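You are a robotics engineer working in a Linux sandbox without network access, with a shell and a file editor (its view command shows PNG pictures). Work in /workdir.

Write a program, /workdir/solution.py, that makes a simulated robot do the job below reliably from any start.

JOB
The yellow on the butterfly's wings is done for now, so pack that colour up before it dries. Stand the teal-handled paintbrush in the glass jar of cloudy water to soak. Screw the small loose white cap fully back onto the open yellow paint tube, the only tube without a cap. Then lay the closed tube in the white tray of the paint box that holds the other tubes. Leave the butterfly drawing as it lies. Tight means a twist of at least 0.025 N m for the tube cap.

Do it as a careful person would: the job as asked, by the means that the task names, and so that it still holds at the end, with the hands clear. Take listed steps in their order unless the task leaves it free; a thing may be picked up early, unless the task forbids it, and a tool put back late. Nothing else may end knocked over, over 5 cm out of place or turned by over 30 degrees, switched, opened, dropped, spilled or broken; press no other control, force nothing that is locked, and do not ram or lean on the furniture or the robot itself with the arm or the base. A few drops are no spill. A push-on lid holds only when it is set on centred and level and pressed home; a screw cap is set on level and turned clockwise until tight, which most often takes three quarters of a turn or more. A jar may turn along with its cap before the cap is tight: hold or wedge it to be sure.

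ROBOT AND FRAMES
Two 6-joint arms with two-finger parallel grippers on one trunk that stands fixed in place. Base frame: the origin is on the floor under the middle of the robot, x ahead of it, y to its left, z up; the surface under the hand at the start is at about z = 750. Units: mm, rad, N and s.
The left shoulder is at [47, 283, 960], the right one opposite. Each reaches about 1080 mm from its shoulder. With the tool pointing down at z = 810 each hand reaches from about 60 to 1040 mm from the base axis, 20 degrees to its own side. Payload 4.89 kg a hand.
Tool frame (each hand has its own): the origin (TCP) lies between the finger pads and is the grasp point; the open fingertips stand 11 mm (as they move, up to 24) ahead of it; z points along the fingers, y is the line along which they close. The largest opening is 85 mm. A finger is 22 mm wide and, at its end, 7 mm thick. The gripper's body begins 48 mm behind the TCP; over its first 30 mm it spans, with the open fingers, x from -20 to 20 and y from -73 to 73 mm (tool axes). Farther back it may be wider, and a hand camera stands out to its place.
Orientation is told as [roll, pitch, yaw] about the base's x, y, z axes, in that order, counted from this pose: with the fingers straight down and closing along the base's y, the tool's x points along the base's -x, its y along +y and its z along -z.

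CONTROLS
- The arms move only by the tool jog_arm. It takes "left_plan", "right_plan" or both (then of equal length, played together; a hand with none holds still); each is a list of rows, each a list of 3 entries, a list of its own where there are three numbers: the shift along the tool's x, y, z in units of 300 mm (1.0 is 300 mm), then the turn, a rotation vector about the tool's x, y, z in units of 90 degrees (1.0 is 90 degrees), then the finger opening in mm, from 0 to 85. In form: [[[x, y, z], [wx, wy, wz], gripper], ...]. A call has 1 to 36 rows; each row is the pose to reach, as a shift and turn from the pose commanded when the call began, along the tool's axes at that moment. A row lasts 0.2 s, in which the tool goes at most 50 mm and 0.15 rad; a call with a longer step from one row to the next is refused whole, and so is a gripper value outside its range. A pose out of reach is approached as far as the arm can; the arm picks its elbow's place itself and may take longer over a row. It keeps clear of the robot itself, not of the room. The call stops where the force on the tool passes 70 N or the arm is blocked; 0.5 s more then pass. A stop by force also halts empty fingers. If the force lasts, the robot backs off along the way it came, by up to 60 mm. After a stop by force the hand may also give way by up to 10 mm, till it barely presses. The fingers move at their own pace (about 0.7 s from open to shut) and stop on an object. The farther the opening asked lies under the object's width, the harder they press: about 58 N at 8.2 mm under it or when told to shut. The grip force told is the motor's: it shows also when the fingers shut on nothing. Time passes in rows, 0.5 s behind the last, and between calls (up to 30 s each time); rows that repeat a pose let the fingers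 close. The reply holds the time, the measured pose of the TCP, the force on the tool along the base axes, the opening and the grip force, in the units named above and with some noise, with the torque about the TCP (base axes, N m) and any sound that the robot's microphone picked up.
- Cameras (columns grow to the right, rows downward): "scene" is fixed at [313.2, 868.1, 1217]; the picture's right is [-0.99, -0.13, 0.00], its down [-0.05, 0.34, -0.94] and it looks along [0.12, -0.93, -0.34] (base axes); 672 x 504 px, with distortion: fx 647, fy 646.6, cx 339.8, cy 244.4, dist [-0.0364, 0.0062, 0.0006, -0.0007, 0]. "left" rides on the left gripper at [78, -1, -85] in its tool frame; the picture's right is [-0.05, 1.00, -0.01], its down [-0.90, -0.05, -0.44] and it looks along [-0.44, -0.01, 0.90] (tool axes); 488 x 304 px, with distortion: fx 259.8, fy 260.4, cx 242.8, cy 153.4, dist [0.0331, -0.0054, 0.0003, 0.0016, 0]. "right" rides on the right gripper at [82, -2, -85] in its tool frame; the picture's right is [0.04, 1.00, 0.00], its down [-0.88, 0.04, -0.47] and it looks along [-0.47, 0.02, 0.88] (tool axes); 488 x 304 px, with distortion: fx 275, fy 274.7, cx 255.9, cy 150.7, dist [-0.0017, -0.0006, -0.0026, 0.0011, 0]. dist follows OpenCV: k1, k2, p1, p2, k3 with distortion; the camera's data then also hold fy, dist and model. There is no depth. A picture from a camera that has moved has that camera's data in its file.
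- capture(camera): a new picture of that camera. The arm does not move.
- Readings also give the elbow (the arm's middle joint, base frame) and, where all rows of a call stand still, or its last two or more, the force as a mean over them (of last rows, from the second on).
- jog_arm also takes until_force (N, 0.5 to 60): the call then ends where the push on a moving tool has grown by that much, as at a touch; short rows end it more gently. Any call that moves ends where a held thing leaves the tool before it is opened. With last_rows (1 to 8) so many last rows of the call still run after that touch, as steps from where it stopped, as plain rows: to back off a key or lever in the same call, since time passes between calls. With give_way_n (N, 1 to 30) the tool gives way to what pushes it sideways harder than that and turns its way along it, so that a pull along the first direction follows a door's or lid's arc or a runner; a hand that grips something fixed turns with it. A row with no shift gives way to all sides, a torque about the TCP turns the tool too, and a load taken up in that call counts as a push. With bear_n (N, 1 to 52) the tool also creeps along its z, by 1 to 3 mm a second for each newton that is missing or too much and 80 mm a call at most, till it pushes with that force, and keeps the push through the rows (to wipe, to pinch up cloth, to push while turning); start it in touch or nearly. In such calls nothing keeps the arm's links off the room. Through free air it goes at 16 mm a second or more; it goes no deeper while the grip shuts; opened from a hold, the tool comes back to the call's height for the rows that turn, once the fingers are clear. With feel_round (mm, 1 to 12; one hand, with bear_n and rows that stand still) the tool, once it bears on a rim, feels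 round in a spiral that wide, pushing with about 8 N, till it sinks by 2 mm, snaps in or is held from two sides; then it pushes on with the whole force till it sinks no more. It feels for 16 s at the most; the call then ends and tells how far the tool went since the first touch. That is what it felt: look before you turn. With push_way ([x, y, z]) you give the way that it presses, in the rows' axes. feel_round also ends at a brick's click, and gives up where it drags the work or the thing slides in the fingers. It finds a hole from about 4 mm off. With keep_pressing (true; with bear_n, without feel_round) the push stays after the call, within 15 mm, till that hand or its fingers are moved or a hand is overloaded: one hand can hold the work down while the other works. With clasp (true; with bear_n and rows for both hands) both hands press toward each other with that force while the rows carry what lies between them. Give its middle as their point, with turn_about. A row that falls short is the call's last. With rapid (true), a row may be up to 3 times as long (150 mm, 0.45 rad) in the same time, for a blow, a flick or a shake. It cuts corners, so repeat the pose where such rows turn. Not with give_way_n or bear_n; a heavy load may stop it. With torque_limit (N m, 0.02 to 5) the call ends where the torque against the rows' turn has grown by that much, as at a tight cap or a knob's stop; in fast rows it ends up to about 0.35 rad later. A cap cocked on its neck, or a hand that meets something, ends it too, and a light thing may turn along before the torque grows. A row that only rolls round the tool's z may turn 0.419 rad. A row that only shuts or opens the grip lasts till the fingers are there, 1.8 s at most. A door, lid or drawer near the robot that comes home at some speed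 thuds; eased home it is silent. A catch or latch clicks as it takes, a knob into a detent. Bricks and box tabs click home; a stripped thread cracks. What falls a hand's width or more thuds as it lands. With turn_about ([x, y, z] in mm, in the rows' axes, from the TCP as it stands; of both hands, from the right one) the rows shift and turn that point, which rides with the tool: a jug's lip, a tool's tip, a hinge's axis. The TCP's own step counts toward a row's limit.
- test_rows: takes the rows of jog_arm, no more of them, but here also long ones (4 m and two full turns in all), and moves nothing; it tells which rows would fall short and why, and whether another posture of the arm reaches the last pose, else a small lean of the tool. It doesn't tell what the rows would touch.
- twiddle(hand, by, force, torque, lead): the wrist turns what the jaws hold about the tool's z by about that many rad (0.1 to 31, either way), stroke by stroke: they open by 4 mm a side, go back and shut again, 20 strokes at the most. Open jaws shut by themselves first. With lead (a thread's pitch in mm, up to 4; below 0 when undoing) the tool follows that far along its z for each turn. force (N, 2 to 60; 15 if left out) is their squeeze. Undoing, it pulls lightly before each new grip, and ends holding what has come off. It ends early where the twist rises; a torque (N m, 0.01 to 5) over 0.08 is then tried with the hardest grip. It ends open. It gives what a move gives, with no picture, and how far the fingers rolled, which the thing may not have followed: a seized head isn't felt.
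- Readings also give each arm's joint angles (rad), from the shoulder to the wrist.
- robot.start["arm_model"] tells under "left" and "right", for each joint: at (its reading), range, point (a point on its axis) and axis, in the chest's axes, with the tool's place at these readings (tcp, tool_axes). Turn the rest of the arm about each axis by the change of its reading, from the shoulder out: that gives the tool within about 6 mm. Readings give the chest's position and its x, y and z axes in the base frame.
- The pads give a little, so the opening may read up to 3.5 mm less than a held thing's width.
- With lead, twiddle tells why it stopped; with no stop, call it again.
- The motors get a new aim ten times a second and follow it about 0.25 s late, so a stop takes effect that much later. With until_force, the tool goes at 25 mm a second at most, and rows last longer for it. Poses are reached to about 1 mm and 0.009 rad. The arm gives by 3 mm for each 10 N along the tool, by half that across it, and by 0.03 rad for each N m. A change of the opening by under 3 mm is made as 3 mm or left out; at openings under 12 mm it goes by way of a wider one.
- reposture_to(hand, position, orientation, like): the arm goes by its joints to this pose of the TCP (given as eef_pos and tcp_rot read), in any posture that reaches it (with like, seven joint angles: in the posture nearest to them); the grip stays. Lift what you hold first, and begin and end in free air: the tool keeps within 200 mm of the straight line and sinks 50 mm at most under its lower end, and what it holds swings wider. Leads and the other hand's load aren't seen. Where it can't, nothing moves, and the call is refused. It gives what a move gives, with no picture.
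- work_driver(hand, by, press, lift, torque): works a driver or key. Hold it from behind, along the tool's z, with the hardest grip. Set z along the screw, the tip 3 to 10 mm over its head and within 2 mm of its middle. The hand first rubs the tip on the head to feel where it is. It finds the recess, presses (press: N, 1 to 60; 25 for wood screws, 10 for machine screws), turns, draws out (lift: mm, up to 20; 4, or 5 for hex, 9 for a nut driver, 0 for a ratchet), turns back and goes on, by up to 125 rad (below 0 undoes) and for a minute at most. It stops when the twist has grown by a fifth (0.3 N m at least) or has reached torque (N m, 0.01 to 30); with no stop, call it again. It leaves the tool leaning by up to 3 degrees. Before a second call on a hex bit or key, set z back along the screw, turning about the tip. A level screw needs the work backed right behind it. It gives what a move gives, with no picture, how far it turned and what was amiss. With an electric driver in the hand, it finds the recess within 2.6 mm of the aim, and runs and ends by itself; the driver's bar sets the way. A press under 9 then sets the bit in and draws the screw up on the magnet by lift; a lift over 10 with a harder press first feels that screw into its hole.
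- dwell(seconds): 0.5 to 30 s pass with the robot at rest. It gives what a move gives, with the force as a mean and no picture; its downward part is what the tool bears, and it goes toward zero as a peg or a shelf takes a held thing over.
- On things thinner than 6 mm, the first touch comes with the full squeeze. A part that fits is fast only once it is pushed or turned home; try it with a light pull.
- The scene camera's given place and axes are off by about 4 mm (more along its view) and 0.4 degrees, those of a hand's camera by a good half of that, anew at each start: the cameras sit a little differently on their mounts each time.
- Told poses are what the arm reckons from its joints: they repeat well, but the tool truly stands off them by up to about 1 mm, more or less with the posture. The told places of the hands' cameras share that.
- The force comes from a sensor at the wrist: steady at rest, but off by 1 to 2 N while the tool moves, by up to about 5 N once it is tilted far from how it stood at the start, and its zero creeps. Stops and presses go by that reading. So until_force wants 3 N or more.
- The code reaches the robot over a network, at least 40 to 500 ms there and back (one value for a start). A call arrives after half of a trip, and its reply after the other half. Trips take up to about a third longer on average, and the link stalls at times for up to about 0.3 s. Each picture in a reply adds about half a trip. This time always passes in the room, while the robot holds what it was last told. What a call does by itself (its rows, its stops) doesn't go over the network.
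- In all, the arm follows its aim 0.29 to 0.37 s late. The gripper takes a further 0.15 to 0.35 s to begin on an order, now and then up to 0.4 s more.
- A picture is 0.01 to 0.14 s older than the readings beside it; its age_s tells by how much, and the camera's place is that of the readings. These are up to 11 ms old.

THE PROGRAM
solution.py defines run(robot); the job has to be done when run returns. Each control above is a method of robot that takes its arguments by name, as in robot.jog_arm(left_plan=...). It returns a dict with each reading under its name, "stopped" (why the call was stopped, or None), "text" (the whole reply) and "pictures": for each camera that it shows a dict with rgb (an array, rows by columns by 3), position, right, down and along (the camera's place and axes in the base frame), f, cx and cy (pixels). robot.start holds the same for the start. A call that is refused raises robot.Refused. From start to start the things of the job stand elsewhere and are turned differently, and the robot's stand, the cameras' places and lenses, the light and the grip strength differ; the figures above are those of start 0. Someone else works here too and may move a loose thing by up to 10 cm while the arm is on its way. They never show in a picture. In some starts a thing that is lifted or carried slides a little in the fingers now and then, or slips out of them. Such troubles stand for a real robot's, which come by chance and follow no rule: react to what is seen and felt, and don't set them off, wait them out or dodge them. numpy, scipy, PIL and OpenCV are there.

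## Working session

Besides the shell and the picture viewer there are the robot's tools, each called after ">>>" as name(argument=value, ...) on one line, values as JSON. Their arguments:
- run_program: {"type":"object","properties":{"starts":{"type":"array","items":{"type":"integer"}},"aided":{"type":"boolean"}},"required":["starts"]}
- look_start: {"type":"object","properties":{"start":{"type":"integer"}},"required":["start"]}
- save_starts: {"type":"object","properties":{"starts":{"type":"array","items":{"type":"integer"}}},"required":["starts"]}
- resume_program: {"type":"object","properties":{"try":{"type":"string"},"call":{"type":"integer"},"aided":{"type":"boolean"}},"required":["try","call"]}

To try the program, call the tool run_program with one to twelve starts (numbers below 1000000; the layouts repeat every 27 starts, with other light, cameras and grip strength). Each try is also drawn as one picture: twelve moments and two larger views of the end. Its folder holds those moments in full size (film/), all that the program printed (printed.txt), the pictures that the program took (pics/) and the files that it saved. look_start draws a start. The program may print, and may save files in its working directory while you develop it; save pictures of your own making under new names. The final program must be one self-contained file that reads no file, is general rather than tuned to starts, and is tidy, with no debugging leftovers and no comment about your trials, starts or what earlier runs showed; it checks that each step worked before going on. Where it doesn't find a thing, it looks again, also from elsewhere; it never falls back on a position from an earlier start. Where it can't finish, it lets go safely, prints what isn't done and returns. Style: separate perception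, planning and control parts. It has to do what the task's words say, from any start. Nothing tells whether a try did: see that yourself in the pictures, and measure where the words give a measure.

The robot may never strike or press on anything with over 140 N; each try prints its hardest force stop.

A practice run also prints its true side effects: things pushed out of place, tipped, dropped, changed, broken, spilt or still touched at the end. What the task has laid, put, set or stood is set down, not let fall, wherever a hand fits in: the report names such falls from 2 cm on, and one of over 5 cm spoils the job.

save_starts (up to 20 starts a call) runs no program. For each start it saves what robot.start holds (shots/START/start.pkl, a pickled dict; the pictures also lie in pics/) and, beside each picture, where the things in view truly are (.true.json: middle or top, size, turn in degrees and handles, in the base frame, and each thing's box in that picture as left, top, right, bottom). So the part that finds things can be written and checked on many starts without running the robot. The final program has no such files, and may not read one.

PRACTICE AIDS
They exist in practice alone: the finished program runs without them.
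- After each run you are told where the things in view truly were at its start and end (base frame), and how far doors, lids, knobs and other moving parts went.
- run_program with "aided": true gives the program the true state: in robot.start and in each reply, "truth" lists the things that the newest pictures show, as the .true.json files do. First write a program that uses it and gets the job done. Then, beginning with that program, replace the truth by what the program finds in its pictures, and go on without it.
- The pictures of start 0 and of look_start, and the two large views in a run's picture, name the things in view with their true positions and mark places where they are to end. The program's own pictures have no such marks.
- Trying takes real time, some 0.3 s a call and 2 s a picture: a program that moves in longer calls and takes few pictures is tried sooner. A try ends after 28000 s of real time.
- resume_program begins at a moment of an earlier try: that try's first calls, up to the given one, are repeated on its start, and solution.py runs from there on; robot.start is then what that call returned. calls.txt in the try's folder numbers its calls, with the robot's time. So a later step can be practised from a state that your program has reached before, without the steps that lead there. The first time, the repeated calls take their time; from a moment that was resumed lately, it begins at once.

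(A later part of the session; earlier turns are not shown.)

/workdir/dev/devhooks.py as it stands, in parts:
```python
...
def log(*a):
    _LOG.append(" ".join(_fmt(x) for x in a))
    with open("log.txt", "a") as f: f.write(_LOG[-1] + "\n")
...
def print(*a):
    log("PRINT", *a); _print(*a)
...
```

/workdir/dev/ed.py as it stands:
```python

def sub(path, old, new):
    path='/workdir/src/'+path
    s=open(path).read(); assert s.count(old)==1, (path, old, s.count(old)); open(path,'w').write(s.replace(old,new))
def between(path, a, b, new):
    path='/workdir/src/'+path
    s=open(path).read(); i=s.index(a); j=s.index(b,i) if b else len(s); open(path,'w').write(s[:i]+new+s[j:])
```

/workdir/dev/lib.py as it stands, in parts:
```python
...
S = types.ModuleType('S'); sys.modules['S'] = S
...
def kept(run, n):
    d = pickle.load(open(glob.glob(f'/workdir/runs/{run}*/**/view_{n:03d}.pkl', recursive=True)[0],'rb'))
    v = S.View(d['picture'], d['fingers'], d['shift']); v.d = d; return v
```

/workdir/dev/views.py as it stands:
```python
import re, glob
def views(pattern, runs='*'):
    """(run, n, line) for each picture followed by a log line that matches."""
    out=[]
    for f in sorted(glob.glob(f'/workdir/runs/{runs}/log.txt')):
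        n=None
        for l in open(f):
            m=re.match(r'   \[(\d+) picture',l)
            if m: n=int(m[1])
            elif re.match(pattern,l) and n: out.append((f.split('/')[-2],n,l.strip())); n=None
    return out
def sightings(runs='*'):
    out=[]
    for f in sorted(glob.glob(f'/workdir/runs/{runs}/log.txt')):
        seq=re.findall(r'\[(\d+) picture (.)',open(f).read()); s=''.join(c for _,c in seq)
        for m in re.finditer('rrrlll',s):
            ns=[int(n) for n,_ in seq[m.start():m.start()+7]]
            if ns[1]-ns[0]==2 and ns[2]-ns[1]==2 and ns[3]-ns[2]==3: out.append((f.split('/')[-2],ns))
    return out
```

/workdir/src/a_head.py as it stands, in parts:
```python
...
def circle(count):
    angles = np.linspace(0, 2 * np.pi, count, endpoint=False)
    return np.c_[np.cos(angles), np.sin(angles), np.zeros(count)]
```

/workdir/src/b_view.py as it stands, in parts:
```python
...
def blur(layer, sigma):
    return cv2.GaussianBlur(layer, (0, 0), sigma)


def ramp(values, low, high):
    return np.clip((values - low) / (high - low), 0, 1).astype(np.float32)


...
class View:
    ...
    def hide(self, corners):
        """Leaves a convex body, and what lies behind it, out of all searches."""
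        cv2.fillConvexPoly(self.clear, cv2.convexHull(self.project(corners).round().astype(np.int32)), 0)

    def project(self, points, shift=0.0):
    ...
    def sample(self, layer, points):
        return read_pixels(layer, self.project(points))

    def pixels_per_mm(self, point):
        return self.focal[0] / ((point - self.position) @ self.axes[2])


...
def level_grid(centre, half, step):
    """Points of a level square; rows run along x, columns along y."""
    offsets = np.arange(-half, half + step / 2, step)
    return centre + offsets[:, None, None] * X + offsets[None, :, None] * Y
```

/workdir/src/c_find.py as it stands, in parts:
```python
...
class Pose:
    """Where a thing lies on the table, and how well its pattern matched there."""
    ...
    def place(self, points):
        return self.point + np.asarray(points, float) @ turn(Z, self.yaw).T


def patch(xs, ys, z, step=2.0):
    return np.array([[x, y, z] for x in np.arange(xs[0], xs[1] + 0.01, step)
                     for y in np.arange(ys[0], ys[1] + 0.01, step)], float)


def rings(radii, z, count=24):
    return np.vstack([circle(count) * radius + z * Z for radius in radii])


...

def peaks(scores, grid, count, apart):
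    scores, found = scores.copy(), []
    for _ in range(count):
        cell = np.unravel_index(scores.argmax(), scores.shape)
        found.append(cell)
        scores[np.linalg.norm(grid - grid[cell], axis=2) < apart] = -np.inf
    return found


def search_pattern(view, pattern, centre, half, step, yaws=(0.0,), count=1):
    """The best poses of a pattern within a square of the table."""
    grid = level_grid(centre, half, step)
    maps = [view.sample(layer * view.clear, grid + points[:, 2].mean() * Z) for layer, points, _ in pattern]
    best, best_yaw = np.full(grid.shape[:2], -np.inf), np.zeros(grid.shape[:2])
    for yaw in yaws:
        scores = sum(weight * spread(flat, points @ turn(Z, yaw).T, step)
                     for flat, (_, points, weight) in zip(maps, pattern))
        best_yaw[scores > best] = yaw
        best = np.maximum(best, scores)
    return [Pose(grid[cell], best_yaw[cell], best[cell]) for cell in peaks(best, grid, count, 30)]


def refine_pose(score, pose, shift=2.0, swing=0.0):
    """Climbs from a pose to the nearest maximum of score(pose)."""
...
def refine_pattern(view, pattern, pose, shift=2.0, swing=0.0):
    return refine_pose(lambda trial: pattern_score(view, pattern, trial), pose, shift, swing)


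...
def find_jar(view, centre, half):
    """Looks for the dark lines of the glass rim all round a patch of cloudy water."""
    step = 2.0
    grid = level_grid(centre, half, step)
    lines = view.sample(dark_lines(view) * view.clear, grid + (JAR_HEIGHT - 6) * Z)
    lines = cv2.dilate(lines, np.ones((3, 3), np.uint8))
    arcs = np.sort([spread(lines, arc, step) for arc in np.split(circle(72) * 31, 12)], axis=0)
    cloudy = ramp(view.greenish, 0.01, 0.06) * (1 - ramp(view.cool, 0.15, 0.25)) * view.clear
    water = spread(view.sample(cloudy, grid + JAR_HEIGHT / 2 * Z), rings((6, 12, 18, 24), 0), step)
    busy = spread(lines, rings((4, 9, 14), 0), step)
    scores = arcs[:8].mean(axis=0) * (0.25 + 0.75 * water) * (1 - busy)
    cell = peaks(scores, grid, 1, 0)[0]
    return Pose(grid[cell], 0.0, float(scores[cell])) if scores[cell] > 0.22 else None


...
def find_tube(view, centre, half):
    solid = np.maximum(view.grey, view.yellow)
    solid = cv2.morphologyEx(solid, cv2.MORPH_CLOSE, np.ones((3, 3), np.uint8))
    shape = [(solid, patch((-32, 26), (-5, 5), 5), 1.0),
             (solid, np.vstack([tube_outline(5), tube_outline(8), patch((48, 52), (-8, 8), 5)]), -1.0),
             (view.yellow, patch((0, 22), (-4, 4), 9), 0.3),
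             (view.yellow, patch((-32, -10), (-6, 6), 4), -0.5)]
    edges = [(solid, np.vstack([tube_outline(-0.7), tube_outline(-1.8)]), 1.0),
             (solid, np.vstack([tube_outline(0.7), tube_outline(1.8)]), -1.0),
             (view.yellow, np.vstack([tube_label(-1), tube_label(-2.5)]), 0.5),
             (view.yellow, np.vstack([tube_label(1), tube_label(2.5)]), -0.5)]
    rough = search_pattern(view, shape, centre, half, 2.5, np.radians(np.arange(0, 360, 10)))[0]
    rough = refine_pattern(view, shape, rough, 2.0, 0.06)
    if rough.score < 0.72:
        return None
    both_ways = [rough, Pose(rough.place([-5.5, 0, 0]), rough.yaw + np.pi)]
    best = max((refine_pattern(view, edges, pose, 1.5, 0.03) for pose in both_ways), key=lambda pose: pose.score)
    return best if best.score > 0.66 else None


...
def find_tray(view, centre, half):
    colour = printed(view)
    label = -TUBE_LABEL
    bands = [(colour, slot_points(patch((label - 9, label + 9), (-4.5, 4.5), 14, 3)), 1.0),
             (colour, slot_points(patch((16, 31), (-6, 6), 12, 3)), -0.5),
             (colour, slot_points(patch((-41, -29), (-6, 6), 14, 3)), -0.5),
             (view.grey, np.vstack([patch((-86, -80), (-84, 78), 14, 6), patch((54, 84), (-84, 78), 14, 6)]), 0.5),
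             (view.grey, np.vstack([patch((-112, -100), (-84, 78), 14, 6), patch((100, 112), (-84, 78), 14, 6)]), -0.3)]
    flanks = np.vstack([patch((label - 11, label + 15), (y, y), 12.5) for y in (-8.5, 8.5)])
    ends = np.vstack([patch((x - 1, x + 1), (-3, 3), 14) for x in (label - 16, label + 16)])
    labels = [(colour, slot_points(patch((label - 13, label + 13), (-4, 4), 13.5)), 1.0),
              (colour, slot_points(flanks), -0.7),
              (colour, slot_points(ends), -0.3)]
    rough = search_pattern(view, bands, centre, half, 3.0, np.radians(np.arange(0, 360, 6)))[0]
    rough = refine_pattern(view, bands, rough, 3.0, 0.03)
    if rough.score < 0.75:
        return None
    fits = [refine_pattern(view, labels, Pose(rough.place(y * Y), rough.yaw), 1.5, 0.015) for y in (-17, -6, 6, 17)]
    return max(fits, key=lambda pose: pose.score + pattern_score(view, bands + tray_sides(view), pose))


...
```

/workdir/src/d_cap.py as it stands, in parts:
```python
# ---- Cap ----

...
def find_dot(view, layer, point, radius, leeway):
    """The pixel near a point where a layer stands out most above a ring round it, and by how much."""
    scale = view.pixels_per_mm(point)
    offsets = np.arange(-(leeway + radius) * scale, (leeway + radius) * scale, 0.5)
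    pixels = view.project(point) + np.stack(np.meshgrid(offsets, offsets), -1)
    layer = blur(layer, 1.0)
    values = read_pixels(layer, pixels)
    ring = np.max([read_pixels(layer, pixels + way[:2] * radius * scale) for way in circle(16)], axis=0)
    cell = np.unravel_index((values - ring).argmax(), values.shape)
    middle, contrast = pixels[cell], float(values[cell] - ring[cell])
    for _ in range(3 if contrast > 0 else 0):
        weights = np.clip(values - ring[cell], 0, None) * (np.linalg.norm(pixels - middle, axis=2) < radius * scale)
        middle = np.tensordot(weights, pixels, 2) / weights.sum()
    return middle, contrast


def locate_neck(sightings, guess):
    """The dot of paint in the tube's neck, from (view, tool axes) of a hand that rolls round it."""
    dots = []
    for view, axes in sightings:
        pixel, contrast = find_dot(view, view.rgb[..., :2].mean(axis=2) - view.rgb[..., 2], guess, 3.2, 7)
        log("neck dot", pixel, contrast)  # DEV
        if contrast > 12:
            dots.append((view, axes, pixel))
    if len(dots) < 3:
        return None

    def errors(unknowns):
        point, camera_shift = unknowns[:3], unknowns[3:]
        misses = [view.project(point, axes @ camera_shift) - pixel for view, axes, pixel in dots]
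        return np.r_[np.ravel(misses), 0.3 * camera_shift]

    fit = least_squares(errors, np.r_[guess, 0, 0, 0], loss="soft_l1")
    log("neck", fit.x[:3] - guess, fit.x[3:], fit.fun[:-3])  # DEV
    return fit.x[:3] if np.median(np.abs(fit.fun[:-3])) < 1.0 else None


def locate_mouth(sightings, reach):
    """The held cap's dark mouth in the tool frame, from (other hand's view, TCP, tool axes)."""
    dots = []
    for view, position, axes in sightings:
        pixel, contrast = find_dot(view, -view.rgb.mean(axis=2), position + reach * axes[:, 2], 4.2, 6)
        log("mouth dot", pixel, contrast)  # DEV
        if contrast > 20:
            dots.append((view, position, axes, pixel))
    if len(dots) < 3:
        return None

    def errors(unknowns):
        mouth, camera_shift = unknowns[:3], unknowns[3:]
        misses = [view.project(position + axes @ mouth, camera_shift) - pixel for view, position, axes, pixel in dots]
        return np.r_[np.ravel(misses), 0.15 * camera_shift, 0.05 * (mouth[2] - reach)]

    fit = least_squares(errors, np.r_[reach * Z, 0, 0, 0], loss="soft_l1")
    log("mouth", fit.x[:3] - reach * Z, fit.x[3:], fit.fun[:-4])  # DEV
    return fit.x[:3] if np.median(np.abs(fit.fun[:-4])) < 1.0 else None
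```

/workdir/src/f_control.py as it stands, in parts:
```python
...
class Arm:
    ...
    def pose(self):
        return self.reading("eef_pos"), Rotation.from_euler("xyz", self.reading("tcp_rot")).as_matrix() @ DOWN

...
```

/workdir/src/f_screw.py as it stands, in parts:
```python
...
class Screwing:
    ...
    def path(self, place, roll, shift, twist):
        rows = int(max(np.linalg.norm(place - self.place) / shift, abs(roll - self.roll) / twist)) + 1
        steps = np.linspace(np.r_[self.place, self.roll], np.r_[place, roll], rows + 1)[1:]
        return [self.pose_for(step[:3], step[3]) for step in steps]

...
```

View /tmp/a.png

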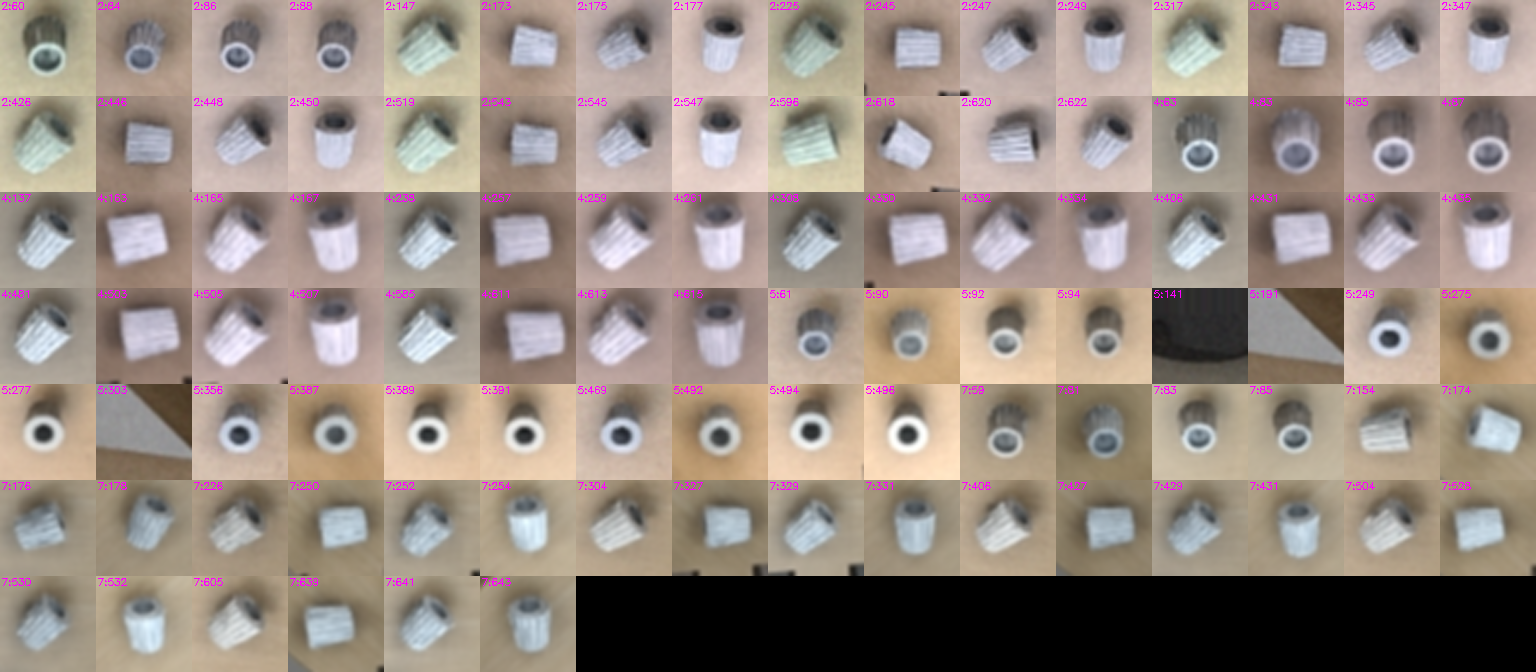

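View /tmp/b.png

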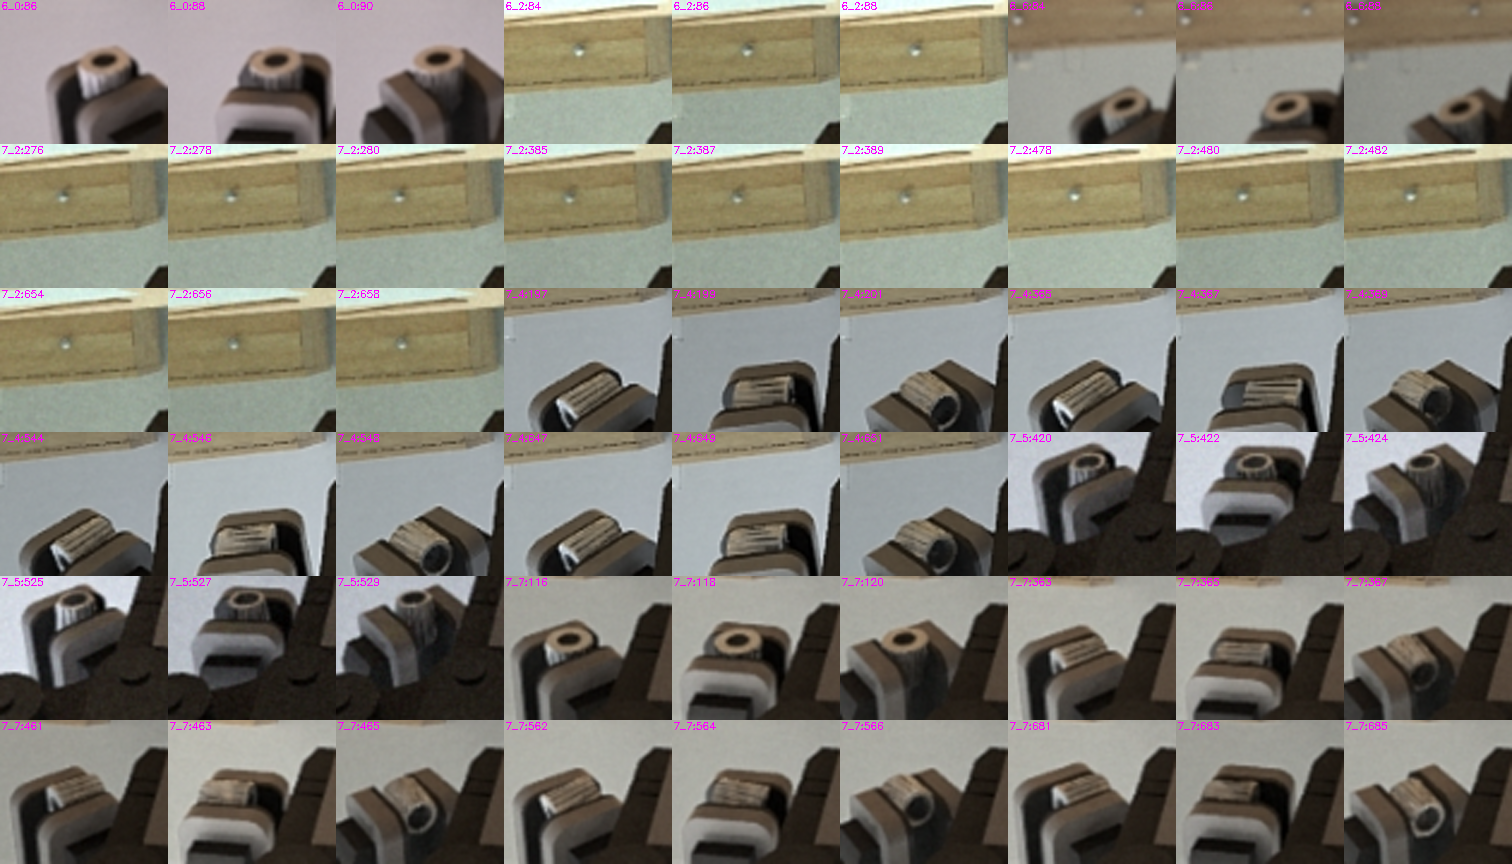

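```bash
cd /workdir && python3 - <<'E'
import sys; sys.path.insert(0,'dev')
from ed import *
between('d_cap.py','# ---- Cap ----','def locate_neck','''# ---- Cap: its pose is its middle; when it lies on its side, yaw is toward its closed top ----

CAP_LENGTH = 12.0
CAP_MOUTH_RADIUS, CAP_TOP_RADIUS = 5.5, 4.6


def specks(view, size):
    """Marks what is greyer, lighter or darker than the wood round about."""
    light = np.clip(128 + 60 * view.light, 0, 255).astype(np.uint8)
    round_about = cv2.medianBlur(light, 2 * int(size) + 1)
    return np.maximum(view.grey, ramp(cv2.absdiff(light, round_about) / 60, 0.12, 0.3))


def find_cap(view, centre, half):
    """A small pale speck with bare table all round it, whichever way up it lies."""
    solid = np.maximum.reduce([specks(view, 14 * view.pixels_per_mm(centre)), view.yellow, ramp(-view.light, 0.9, 1.3)])
    pale = solid * ramp(view.cool, -0.06, 0.04) * (1 - view.teal) * ramp(view.light, -1.5, -1.1)
    pattern = [(pale, rings((1, 2.5, 3.5, 4.5), 7), 1.0), (1 - solid, rings((9.5, 11), 7), 0.7),
               (1 - solid, rings((13, 16, 19), 5), 1.3)]
    best = refine_pattern(view, pattern, search_pattern(view, pattern, centre, half, 1.5), 1.5)
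    return Pose(best.point, 0.0, best.score - 2) if best.score > 2.45 else None


def end_ring(view, pose, radius):
    """The lightness round the upper end of a standing cap."""
    return view.sample(view.light, pose.place(rings([radius], CAP_LENGTH)))


def find_standing_cap(view, centre, half):
    """Either end of the cap shows from above as a light ring round a darker middle."""
    def contrast(pose):
        return end_ring(view, pose, 4.0) - end_ring(view, pose, 2.3)

    rough = find_cap(view, centre, half)
    if rough is None:
        return None
    start = max((Pose(point) for point in rough.place(patch((-3, 3), (-3, 3), 0, 0.5))),
                key=lambda pose: np.percentile(contrast(pose), 20))
    best = refine_pose(lambda pose: np.sqrt(np.clip(contrast(pose), 0, None)).mean(), start, 0.4)
    return Pose(best.point, 0.0, float(np.percentile(contrast(best), 20)))


def silhouette(view, points):
    """Evenly spaced pixels round the outline of a convex body."""
    hull = cv2.convexHull(view.project(points).astype(np.float32))[:, 0]
    hull = np.vstack([hull, hull[:1]])
    way = np.r_[0, np.cumsum(np.linalg.norm(np.diff(hull, axis=0), axis=1))]
    stations = np.linspace(0, way[-1], 48, endpoint=False)
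    return np.c_[np.interp(stations, way, hull[:, 0]), np.interp(stations, way, hull[:, 1])]


def find_dot(view, layer, point, axes, radius, leeway):
    """Where a layer stands out most above a ring round it, in the x-y plane of axes: the pixel and the contrast."""
    offsets = level_grid(np.zeros(3), leeway + radius, 0.25)
    layer = blur(layer, 0.8)
    values = view.sample(layer, point + offsets @ axes.T)
    ring = np.max([view.sample(layer, point + (offsets + radius * way) @ axes.T) for way in circle(16)], axis=0)
    cell = np.unravel_index((values - ring).argmax(), values.shape)
    middle, contrast = offsets[cell], float(values[cell] - ring[cell])
    for _ in range(3 if contrast > 0 else 0):
        weights = np.clip(values - ring[cell], 0, None) * (np.linalg.norm(offsets - middle, axis=2) < radius)
        middle = np.tensordot(weights, offsets, 2) / weights.sum()
    return view.project(point + axes @ middle), contrast


''')
sub('d_cap.py','guess, 3.2, 7)','guess, axes, 3.5, 8)')
sub('d_cap.py','find_dot(view, -view.rgb.mean(axis=2), position + reach * axes[:, 2], 4.2, 6)','find_dot(view, -np.log(view.rgb.mean(axis=2) + 12), position + reach * axes[:, 2], axes, 4.2, 8)')
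sub('d_cap.py','contrast > 20','contrast > 0.12')
between('c_find.py','def peaks(','def search_pattern','''def peak(scores):
    return np.unravel_index(scores.argmax(), scores.shape)


''')
sub('c_find.py','''yaws=(0.0,), count=1):
    """The best poses''','''yaws=(0.0,)):
    """The best pose''')
sub('c_find.py','    return [Pose(grid[cell], best_yaw[cell], best[cell]) for cell in peaks(best, grid, count, 30)]','    return Pose(grid[peak(best)], best_yaw[peak(best)])')
sub('c_find.py','cell = peaks(scores, grid, 1, 0)[0]','cell = peak(scores)')
sub('c_find.py','np.radians(np.arange(0, 360, 10)))[0]','np.radians(np.arange(0, 360, 10)))')
sub('c_find.py','np.radians(np.arange(0, 360, 6)))[0]','np.radians(np.arange(0, 360, 6)))')
sub('d_cap.py','cell = np.unravel_index((values - ring).argmax(), values.shape)','cell = peak(values - ring)')
E
cat > /tmp/t.py <<'E'
import sys; sys.path.insert(0,'/workdir/dev')
from lib import *
from views import *
import collections
res=collections.defaultdict(list)
for r,n,l in views(r'(close|again) cap','017*')+views(r'home cap','016*'):
    v=kept(r,n); side=v.d['side']; tcp=np.array(v.d['readings'][side+'_eef_pos']); c=tcp-65*S.Z
    f=S.find_cap(v,c,130); g=S.find_standing_cap(v,c,130)
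    kind='up' if n<100 else ('inv' if r[-1]=='5' and abs(c[0]-543)<8 else 'false' if r[-1]=='5' else 'lying')
    if f is None: res[kind].append(f'{r[-1]}:{n} None'); continue
    prof=np.array([np.exp(S.end_ring(v,g,x)).mean() for x in (0.5,1.5,2.3,3,3.5,4,4.5,5)]); 
    if kind in('up','inv'): print(kind,r[-8:],n,f'{f.score:.2f} {g.score:.2f}',(f.point-g.point)[:2].round(1),(g.point[:2]).round(1),prof/prof[5])
    else: res[kind].append(f'{f.score:.2f}/{g.score:.2f}')
for k in res: print(k,' '.join(res[k]))
E
python3 /tmp/t.py
```

```text
up 7_start2 60 0.77 0.41 [-1.4 -0. ] [ 459.1 -101.3] [0.52 0.52 0.56 0.75 0.94 1.   0.9  0.8 ]
up 7_start2 84 0.98 0.30 [0.9 1.3] [456.9 -99.6] [0.71 0.68 0.68 0.8  0.94 1.   0.95 0.88]
up 7_start2 86 0.89 0.39 [-1.8  0.3] [ 456.6 -105.1] [0.64 0.58 0.58 0.75 0.94 1.   0.9  0.81]
up 7_start2 88 0.93 0.37 [-1.6  1.6] [ 457.3 -101.3] [0.68 0.61 0.6  0.75 0.93 1.   0.92 0.84]
up 7_start4 63 0.85 0.38 [-0.9  0.2] [ 502. -125.] [0.62 0.59 0.59 0.75 0.95 1.   0.87 0.74]
up 7_start4 83 0.94 0.29 [0.2 1.2] [ 501.8 -124.4] [0.69 0.68 0.69 0.81 0.95 1.   0.93 0.82]
up 7_start4 85 0.84 0.32 [-1.2  0.3] [ 501.2 -125.4] [0.62 0.6  0.63 0.8  0.96 1.   0.9  0.77]
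up 7_start4 87 0.89 0.35 [-2.   2.1] [ 502.8 -125.9] [0.6  0.59 0.61 0.79 0.96 1.   0.89 0.76]
up 7_start5 61 0.84 0.31 [-1.2 -0.4] [ 504.5 -166.6] [0.66 0.63 0.66 0.83 0.96 1.   0.94 0.87]
up 7_start5 90 0.99 0.25 [0.2 1.7] [ 501.6 -162.4] [0.76 0.72 0.74 0.86 0.95 1.   0.97 0.9 ]
up 7_start5 92 0.51 0.27 [-3.1  1.8] [ 502.4 -171.3] [0.65 0.64 0.69 0.84 0.96 1.   0.96 0.88]
up 7_start5 94 0.62 0.28 [-2.4  1.9] [ 503.7 -166.5] [0.59 0.59 0.64 0.81 0.95 1.   0.97 0.9 ]
inv 7_start5 249 0.81 0.68 [0.1 0.2] [ 542.2 -138.8] [0.34 0.34 0.46 0.74 0.93 1.   1.   0.96]
inv 7_start5 275 0.98 0.50 [-0.9  1. ] [ 542.6 -137.5] [0.4  0.43 0.56 0.79 0.93 1.   1.01 0.97]
inv 7_start5 356 0.79 0.70 [-0.1 -0.2] [ 542.3 -138.6] [0.37 0.35 0.46 0.73 0.92 1.   1.01 0.98]
inv 7_start5 387 0.97 0.47 [-0.6  1. ] [ 544.  -135.8] [0.45 0.46 0.58 0.8  0.94 1.   1.   0.96]
inv 7_start5 389 0.50 0.67 [0.6 1.3] [ 538.  -138.3] [0.27 0.3  0.48 0.76 0.92 1.   1.01 0.96]
inv 7_start5 391 0.48 0.67 [-3.6  3.6] [ 538.7 -135.6] [0.26 0.28 0.45 0.74 0.91 1.   1.01 0.97]
inv 7_start5 469 0.80 0.66 [-0.1 -0.3] [ 543.  -137.8] [0.34 0.34 0.46 0.74 0.92 1.   1.01 0.97]
inv 7_start5 492 0.98 0.59 [-0.6  0.8] [ 544.2 -135.8] [0.35 0.38 0.52 0.76 0.92 1.   1.01 0.98]
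inv 7_start5 496 0.53 0.75 [-3.3  3.9] [ 540.2 -136. ] [0.28 0.29 0.45 0.73 0.91 1.   1.02 0.97]
up 7_start7 59 0.84 0.28 [-1.9  0.6] [ 464.3 -136.8] [0.65 0.62 0.66 0.84 0.97 1.   0.9  0.8 ]
up 7_start7 81 0.96 0.34 [0.  1.7] [ 465.4 -134.8] [0.74 0.68 0.68 0.83 0.95 1.   0.94 0.86]
up 7_start7 83 0.68 0.31 [-0.7  0.4] [ 463.4 -138.4] [0.66 0.61 0.65 0.82 0.96 1.   0.93 0.83]
up 7_start7 85 0.52 0.09 [ 3.1 -2.6] [ 457.2 -130.2] [0.78 0.78 0.8  0.87 0.93 1.   1.07 1.15]
up 6_start0 72 0.66 0.05 [2.9 0.2] [ 473.  -159.7] [0.71 0.68 0.71 0.86 0.96 1.   0.99 0.99]
up 6_start2 69 0.90 0.39 [-0.8  0.7] [ 459.3 -103.7] [0.62 0.61 0.59 0.69 0.88 1.   0.95 0.85]
up 6_start6 72 0.88 0.32 [-0.7  0.9] [ 466.6 -126.7] [0.67 0.65 0.67 0.81 0.95 1.   0.93 0.83]
lying 0.82/0.14 0.96/0.04 0.78/0.01 0.81/0.00 0.79/0.16 0.94/0.01 0.74/-0.01 0.81/-0.07 0.80/-0.02 0.94/0.03 0.74/-0.01 0.81/0.01 0.79/0.14 0.97/0.03 0.75/0.00 0.81/0.01 0.80/0.15 0.97/0.02 0.74/-0.01 0.82/0.01 0.85/0.01 0.94/0.03 0.83/-0.05 0.82/-0.05 0.85/0.02 0.95/0.08 0.86/0.02 0.87/-0.03 0.84/0.01 0.92/-0.07 0.86/0.02 0.86/0.03 0.85/0.01 0.92/0.03 0.87/0.11 0.87/0.02 0.84/0.00 0.92/0.09 0.85/0.01 0.85/0.02 0.85/0.02 0.92/-0.03 0.89/0.12 0.87/-0.05 0.85/0.01 0.94/0.09 0.86/0.01 0.86/0.02 0.89/-0.04 0.93/0.02 0.77/0.14 0.86/0.10 0.86/0.01 0.90/0.02 0.73/0.07 0.88/0.02 0.87/0.02 0.90/0.01 0.72/0.07 0.87/0.02 0.85/0.02 0.92/0.02 0.68/0.02 0.86/0.02 0.83/0.01 0.91/0.01 0.68/0.01 0.85/0.02 0.77/0.02 0.86/0.03 0.62/0.02 0.84/-0.05
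false 5:141 None 5:167 None 5:189 None 5:191 None 5:219 None 5:241 None 5:243 None 5:245 None 5:301 None 5:303 None 5:326 None 5:348 None 5:350 None 5:352 None 5:461 None 5:463 None 5:465 None
inv 5:277 None 5:279 None 5:494 None
```

```bash
cd /workdir && python3 - <<'E'
import sys; sys.path.insert(0,'dev')
from ed import *
between('d_cap.py','def specks(','def end_ring','''def above_surroundings(layer, reach):
    steps = np.clip(128 + 80 * layer, 0, 255).astype(np.uint8)
    return (steps.astype(np.float32) - cv2.medianBlur(steps, 2 * int(reach) + 1)) / 80


def find_cap(view, centre, half):
    """A small colourless speck with bare table all round it, whichever way up it lies."""
    reach = 14 * view.pixels_per_mm(centre)
    cooler, lighter = (above_surroundings(layer, reach) for layer in (view.cool, view.light))
    speck = np.maximum(ramp(cooler, 0.04, 0.12), ramp(np.abs(lighter), 0.12, 0.35))
    colourless = ramp(cooler, -0.2, -0.08) * (1 - view.teal) * ramp(view.light, -1.6, -1.2)
    bare = (1 - speck) * (1 - view.yellow) * ramp(view.light, -1.3, -0.9) * (1 - 0.1 * view.grey)
    pattern = [(speck * colourless, rings((1, 2.5, 3.5, 4.5), 7), 1.0),
               (bare, rings((9.5, 11), 7), 0.7), (bare, rings((13, 16, 19), 5), 1.3)]
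    best = refine_pattern(view, pattern, search_pattern(view, pattern, centre, half, 1.5), 1.5)
    return Pose(best.point, 0.0, best.score - 2) if best.score > 2.55 else None


''')
sub('d_cap.py','patch((-3, 3), (-3, 3), 0, 0.5)','patch((-4, 4), (-4, 4), 0, 0.5)')
E
sed -i "s/if kind in('up','inv'): print.*/if kind in('up','inv'): res[kind].append(f'{f.score:.2f}\/{g.score:.2f}\/{np.linalg.norm(f.point-g.point):.1f}\/{(prof[7]-prof[1])\/prof[5]:.2f}')/" /tmp/t.py
cat >> /tmp/t.py <<'E'
print('surveys')
out=[]
for r,n,l in views(r'(survey|search) cap','01[4-7]*'):
    v=kept(r,n); side=v.d['side']; tcp=np.array(v.d['readings'][side+'_eef_pos']); c=tcp-310*S.Z+60*S.X
    o=[]
    for k in range(3):
        f=S.find_cap(v,c,260)
        if f is None: break
        o.append(f'{f.point[0]:.0f},{f.point[1]:.0f}={f.score:.2f}'); v.hide(f.point+S.rings([15],5))
    out.append(f'{r[2]}_{r[-1]}:{n} '+' '.join(o))
print(' | '.join(out))
E
python3 /tmp/t.py
```

```text
up 0.90/0.42/1.3/0.28 0.98/0.30/1.0/0.20 0.92/0.39/1.7/0.23 0.95/0.37/1.7/0.22 0.90/0.39/1.0/0.16 0.96/0.29/0.9/0.14 0.86/0.32/1.5/0.17 0.90/0.34/1.3/0.17 0.93/0.31/1.4/0.24 0.98/0.25/1.2/0.18 0.88/0.27/1.6/0.24 0.89/0.28/1.5/0.32 0.92/0.28/1.4/0.18 0.96/0.34/1.2/0.18 0.88/0.31/1.0/0.22 0.87/0.35/1.0/0.27 0.85/0.42/3.4/0.18 0.92/0.39/1.2/0.24 0.92/0.32/1.3/0.17
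lying 0.90/0.14 0.96/0.04 0.89/0.16 0.88/0.02 0.88/0.16 0.71/0.01 0.86/0.22 0.87/0.01 0.89/0.16 0.94/0.03 0.86/0.07 0.87/0.01 0.88/0.14 0.96/0.03 0.87/0.22 0.86/0.01 0.89/0.15 0.96/0.02 0.86/0.21 0.87/0.01 0.93/-0.01 0.75/-0.00 0.92/0.15 0.88/0.10 0.88/0.07 0.95/0.08 0.89/0.12 0.88/0.03 0.87/0.13 0.93/0.08 0.88/0.11 0.87/0.03 0.87/0.08 0.93/0.03 0.90/0.09 0.88/0.02 0.86/0.01 0.93/0.10 0.87/0.13 0.87/0.02 0.87/0.01 0.93/0.09 0.91/0.12 0.88/0.03 0.87/0.01 0.94/0.03 0.88/0.09 0.88/0.02 0.91/0.07 0.93/0.02 0.88/0.12 0.89/0.11 0.87/0.07 0.91/0.02 0.87/0.07 0.90/0.02 0.88/0.10 0.91/0.01 0.88/0.09 0.89/0.02 0.86/0.08 0.93/0.02 0.85/0.11 0.88/0.02 0.85/0.07 0.92/0.01 0.84/0.12 0.88/0.02 0.80/0.02 0.93/0.03 0.79/0.02 0.88/0.03
false 5:141 None 5:167 None 5:189 None 5:191 None 5:219 None 5:241 None 5:243 None 5:245 None 5:301 None 5:303 None 5:326 None 5:348 None 5:350 None 5:352 None 5:461 None 5:463 None 5:465 None
inv 0.87/0.69/0.5/0.62 0.98/0.49/1.1/0.54 0.82/0.70/0.5/0.68 0.81/0.64/0.4/0.68 0.86/0.71/0.2/0.62 0.97/0.46/1.0/0.49 0.83/0.67/0.8/0.66 0.84/0.65/0.4/0.69 0.87/0.66/0.3/0.63 0.98/0.61/1.0/0.59 0.84/0.79/0.9/0.70 0.85/0.75/0.2/0.68
surveys
4_1:25 489,-73=0.97 658,-130=0.73 639,68=0.73 | 5_1:26 489,-73=0.96 658,-130=0.73 639,67=0.73 | 5_2:29 458,-101=0.98 637,-165=0.84 632,32=0.80 | 5_3:30 497,-47=0.96 671,-91=0.81 447,65=0.57 | 6_0:33 478,-158=0.96 671,-58=0.74 700,53=0.70 | 6_2:31 458,-101=0.98 637,-165=0.84 631,32=0.80 | 6_4:33 501,-125=0.98 673,20=0.82 677,-180=0.82 | 6_5:33 499,-165=0.94 666,-57=0.81 692,53=0.66 | 6_6:26 464,-127=0.98 627,-203=0.84 629,-7=0.82 | 7_2:58 458,-101=0.99 638,-164=0.83 632,32=0.81 | 7_2:145 586,-116=0.88 637,-164=0.83 631,32=0.81 | 7_2:223 579,-110=0.86 637,-165=0.84 631,32=0.81 | 7_2:315 578,-110=0.89 636,-164=0.85 631,33=0.82 | 7_2:424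 577,-109=0.88 637,-164=0.85 631,33=0.80 | 7_2:517 576,-107=0.87 638,-164=0.85 633,33=0.82 | 7_2:592 585,-90=0.91 637,-164=0.85 632,33=0.81 | 7_2:594 585,-91=0.83 635,-167=0.78 | 7_4:61 502,-125=0.98 677,-179=0.84 673,20=0.82 | 7_4:135 442,-153=0.92 678,-179=0.83 674,20=0.81 | 7_4:236 440,-153=0.94 678,-179=0.83 674,20=0.82 | 7_4:306 440,-153=0.92 674,20=0.80 677,-179=0.79 | 7_4:404 437,-150=0.93 678,-179=0.83 674,20=0.82 | 7_4:479 433,-146=0.94 678,-179=0.84 674,20=0.81 | 7_4:583 430,-143=0.92 678,-179=0.84 674,19=0.81 | 7_5:59 503,-166=0.97 670,-58=0.80 696,51=0.67 | 7_5:139 542,-138=0.90 670,-57=0.83 695,51=0.66 | 7_5:187 542,-139=0.89 671,-58=0.82 697,52=0.65 | 7_5:189  | 7_5:239 541,-138=0.90 670,-57=0.84 696,52=0.63 | 7_5:241 431,453=0.67 | 7_5:243 430,454=0.67 | 7_5:247 543,-138=0.84 644,-257=0.78 | 7_5:299 542,-138=0.92 670,-58=0.80 697,51=0.66 | 7_5:301 431,453=0.66 | 7_5:346 542,-138=0.93 670,-58=0.81 696,51=0.65 | 7_5:348 426,448=0.67 | 7_5:350 426,448=0.68 | 7_5:354 543,-138=0.81 645,-256=0.75 | 7_5:459 543,-137=0.91 670,-58=0.81 696,52=0.64 | 7_5:461 430,452=0.67 | 7_5:463 431,454=0.64 | 7_5:467 544,-137=0.85 645,-256=0.77 | 7_7:57 463,-137=0.97 636,-18=0.83 616,-213=0.80 | 7_7:150 636,-18=0.82 616,-213=0.83 424,-20=0.59 | 7_7:152 274,-116=0.97 613,-217=0.80 | 7_7:222 636,-18=0.83 616,-213=0.83 426,-21=0.62 | 7_7:224 273,-118=0.95 613,-217=0.77 577,-372=0.60 | 7_7:300 636,-18=0.82 616,-213=0.82 426,-31=0.61 | 7_7:302 275,-115=0.97 614,-216=0.79 578,-372=0.59 | 7_7:402 636,-18=0.83 616,-213=0.82 428,-20=0.61 | 7_7:404 271,-114=0.96 613,-217=0.79 577,-372=0.58 | 7_7:500 636,-18=0.82 616,-213=0.83 427,-30=0.62 | 7_7:502 271,-114=0.95 613,-217=0.79 | 7_7:601 636,-18=0.83 616,-213=0.81 428,-21=0.60 | 7_7:603 267,-113=0.98 614,-216=0.80 577,-372=0.60
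```

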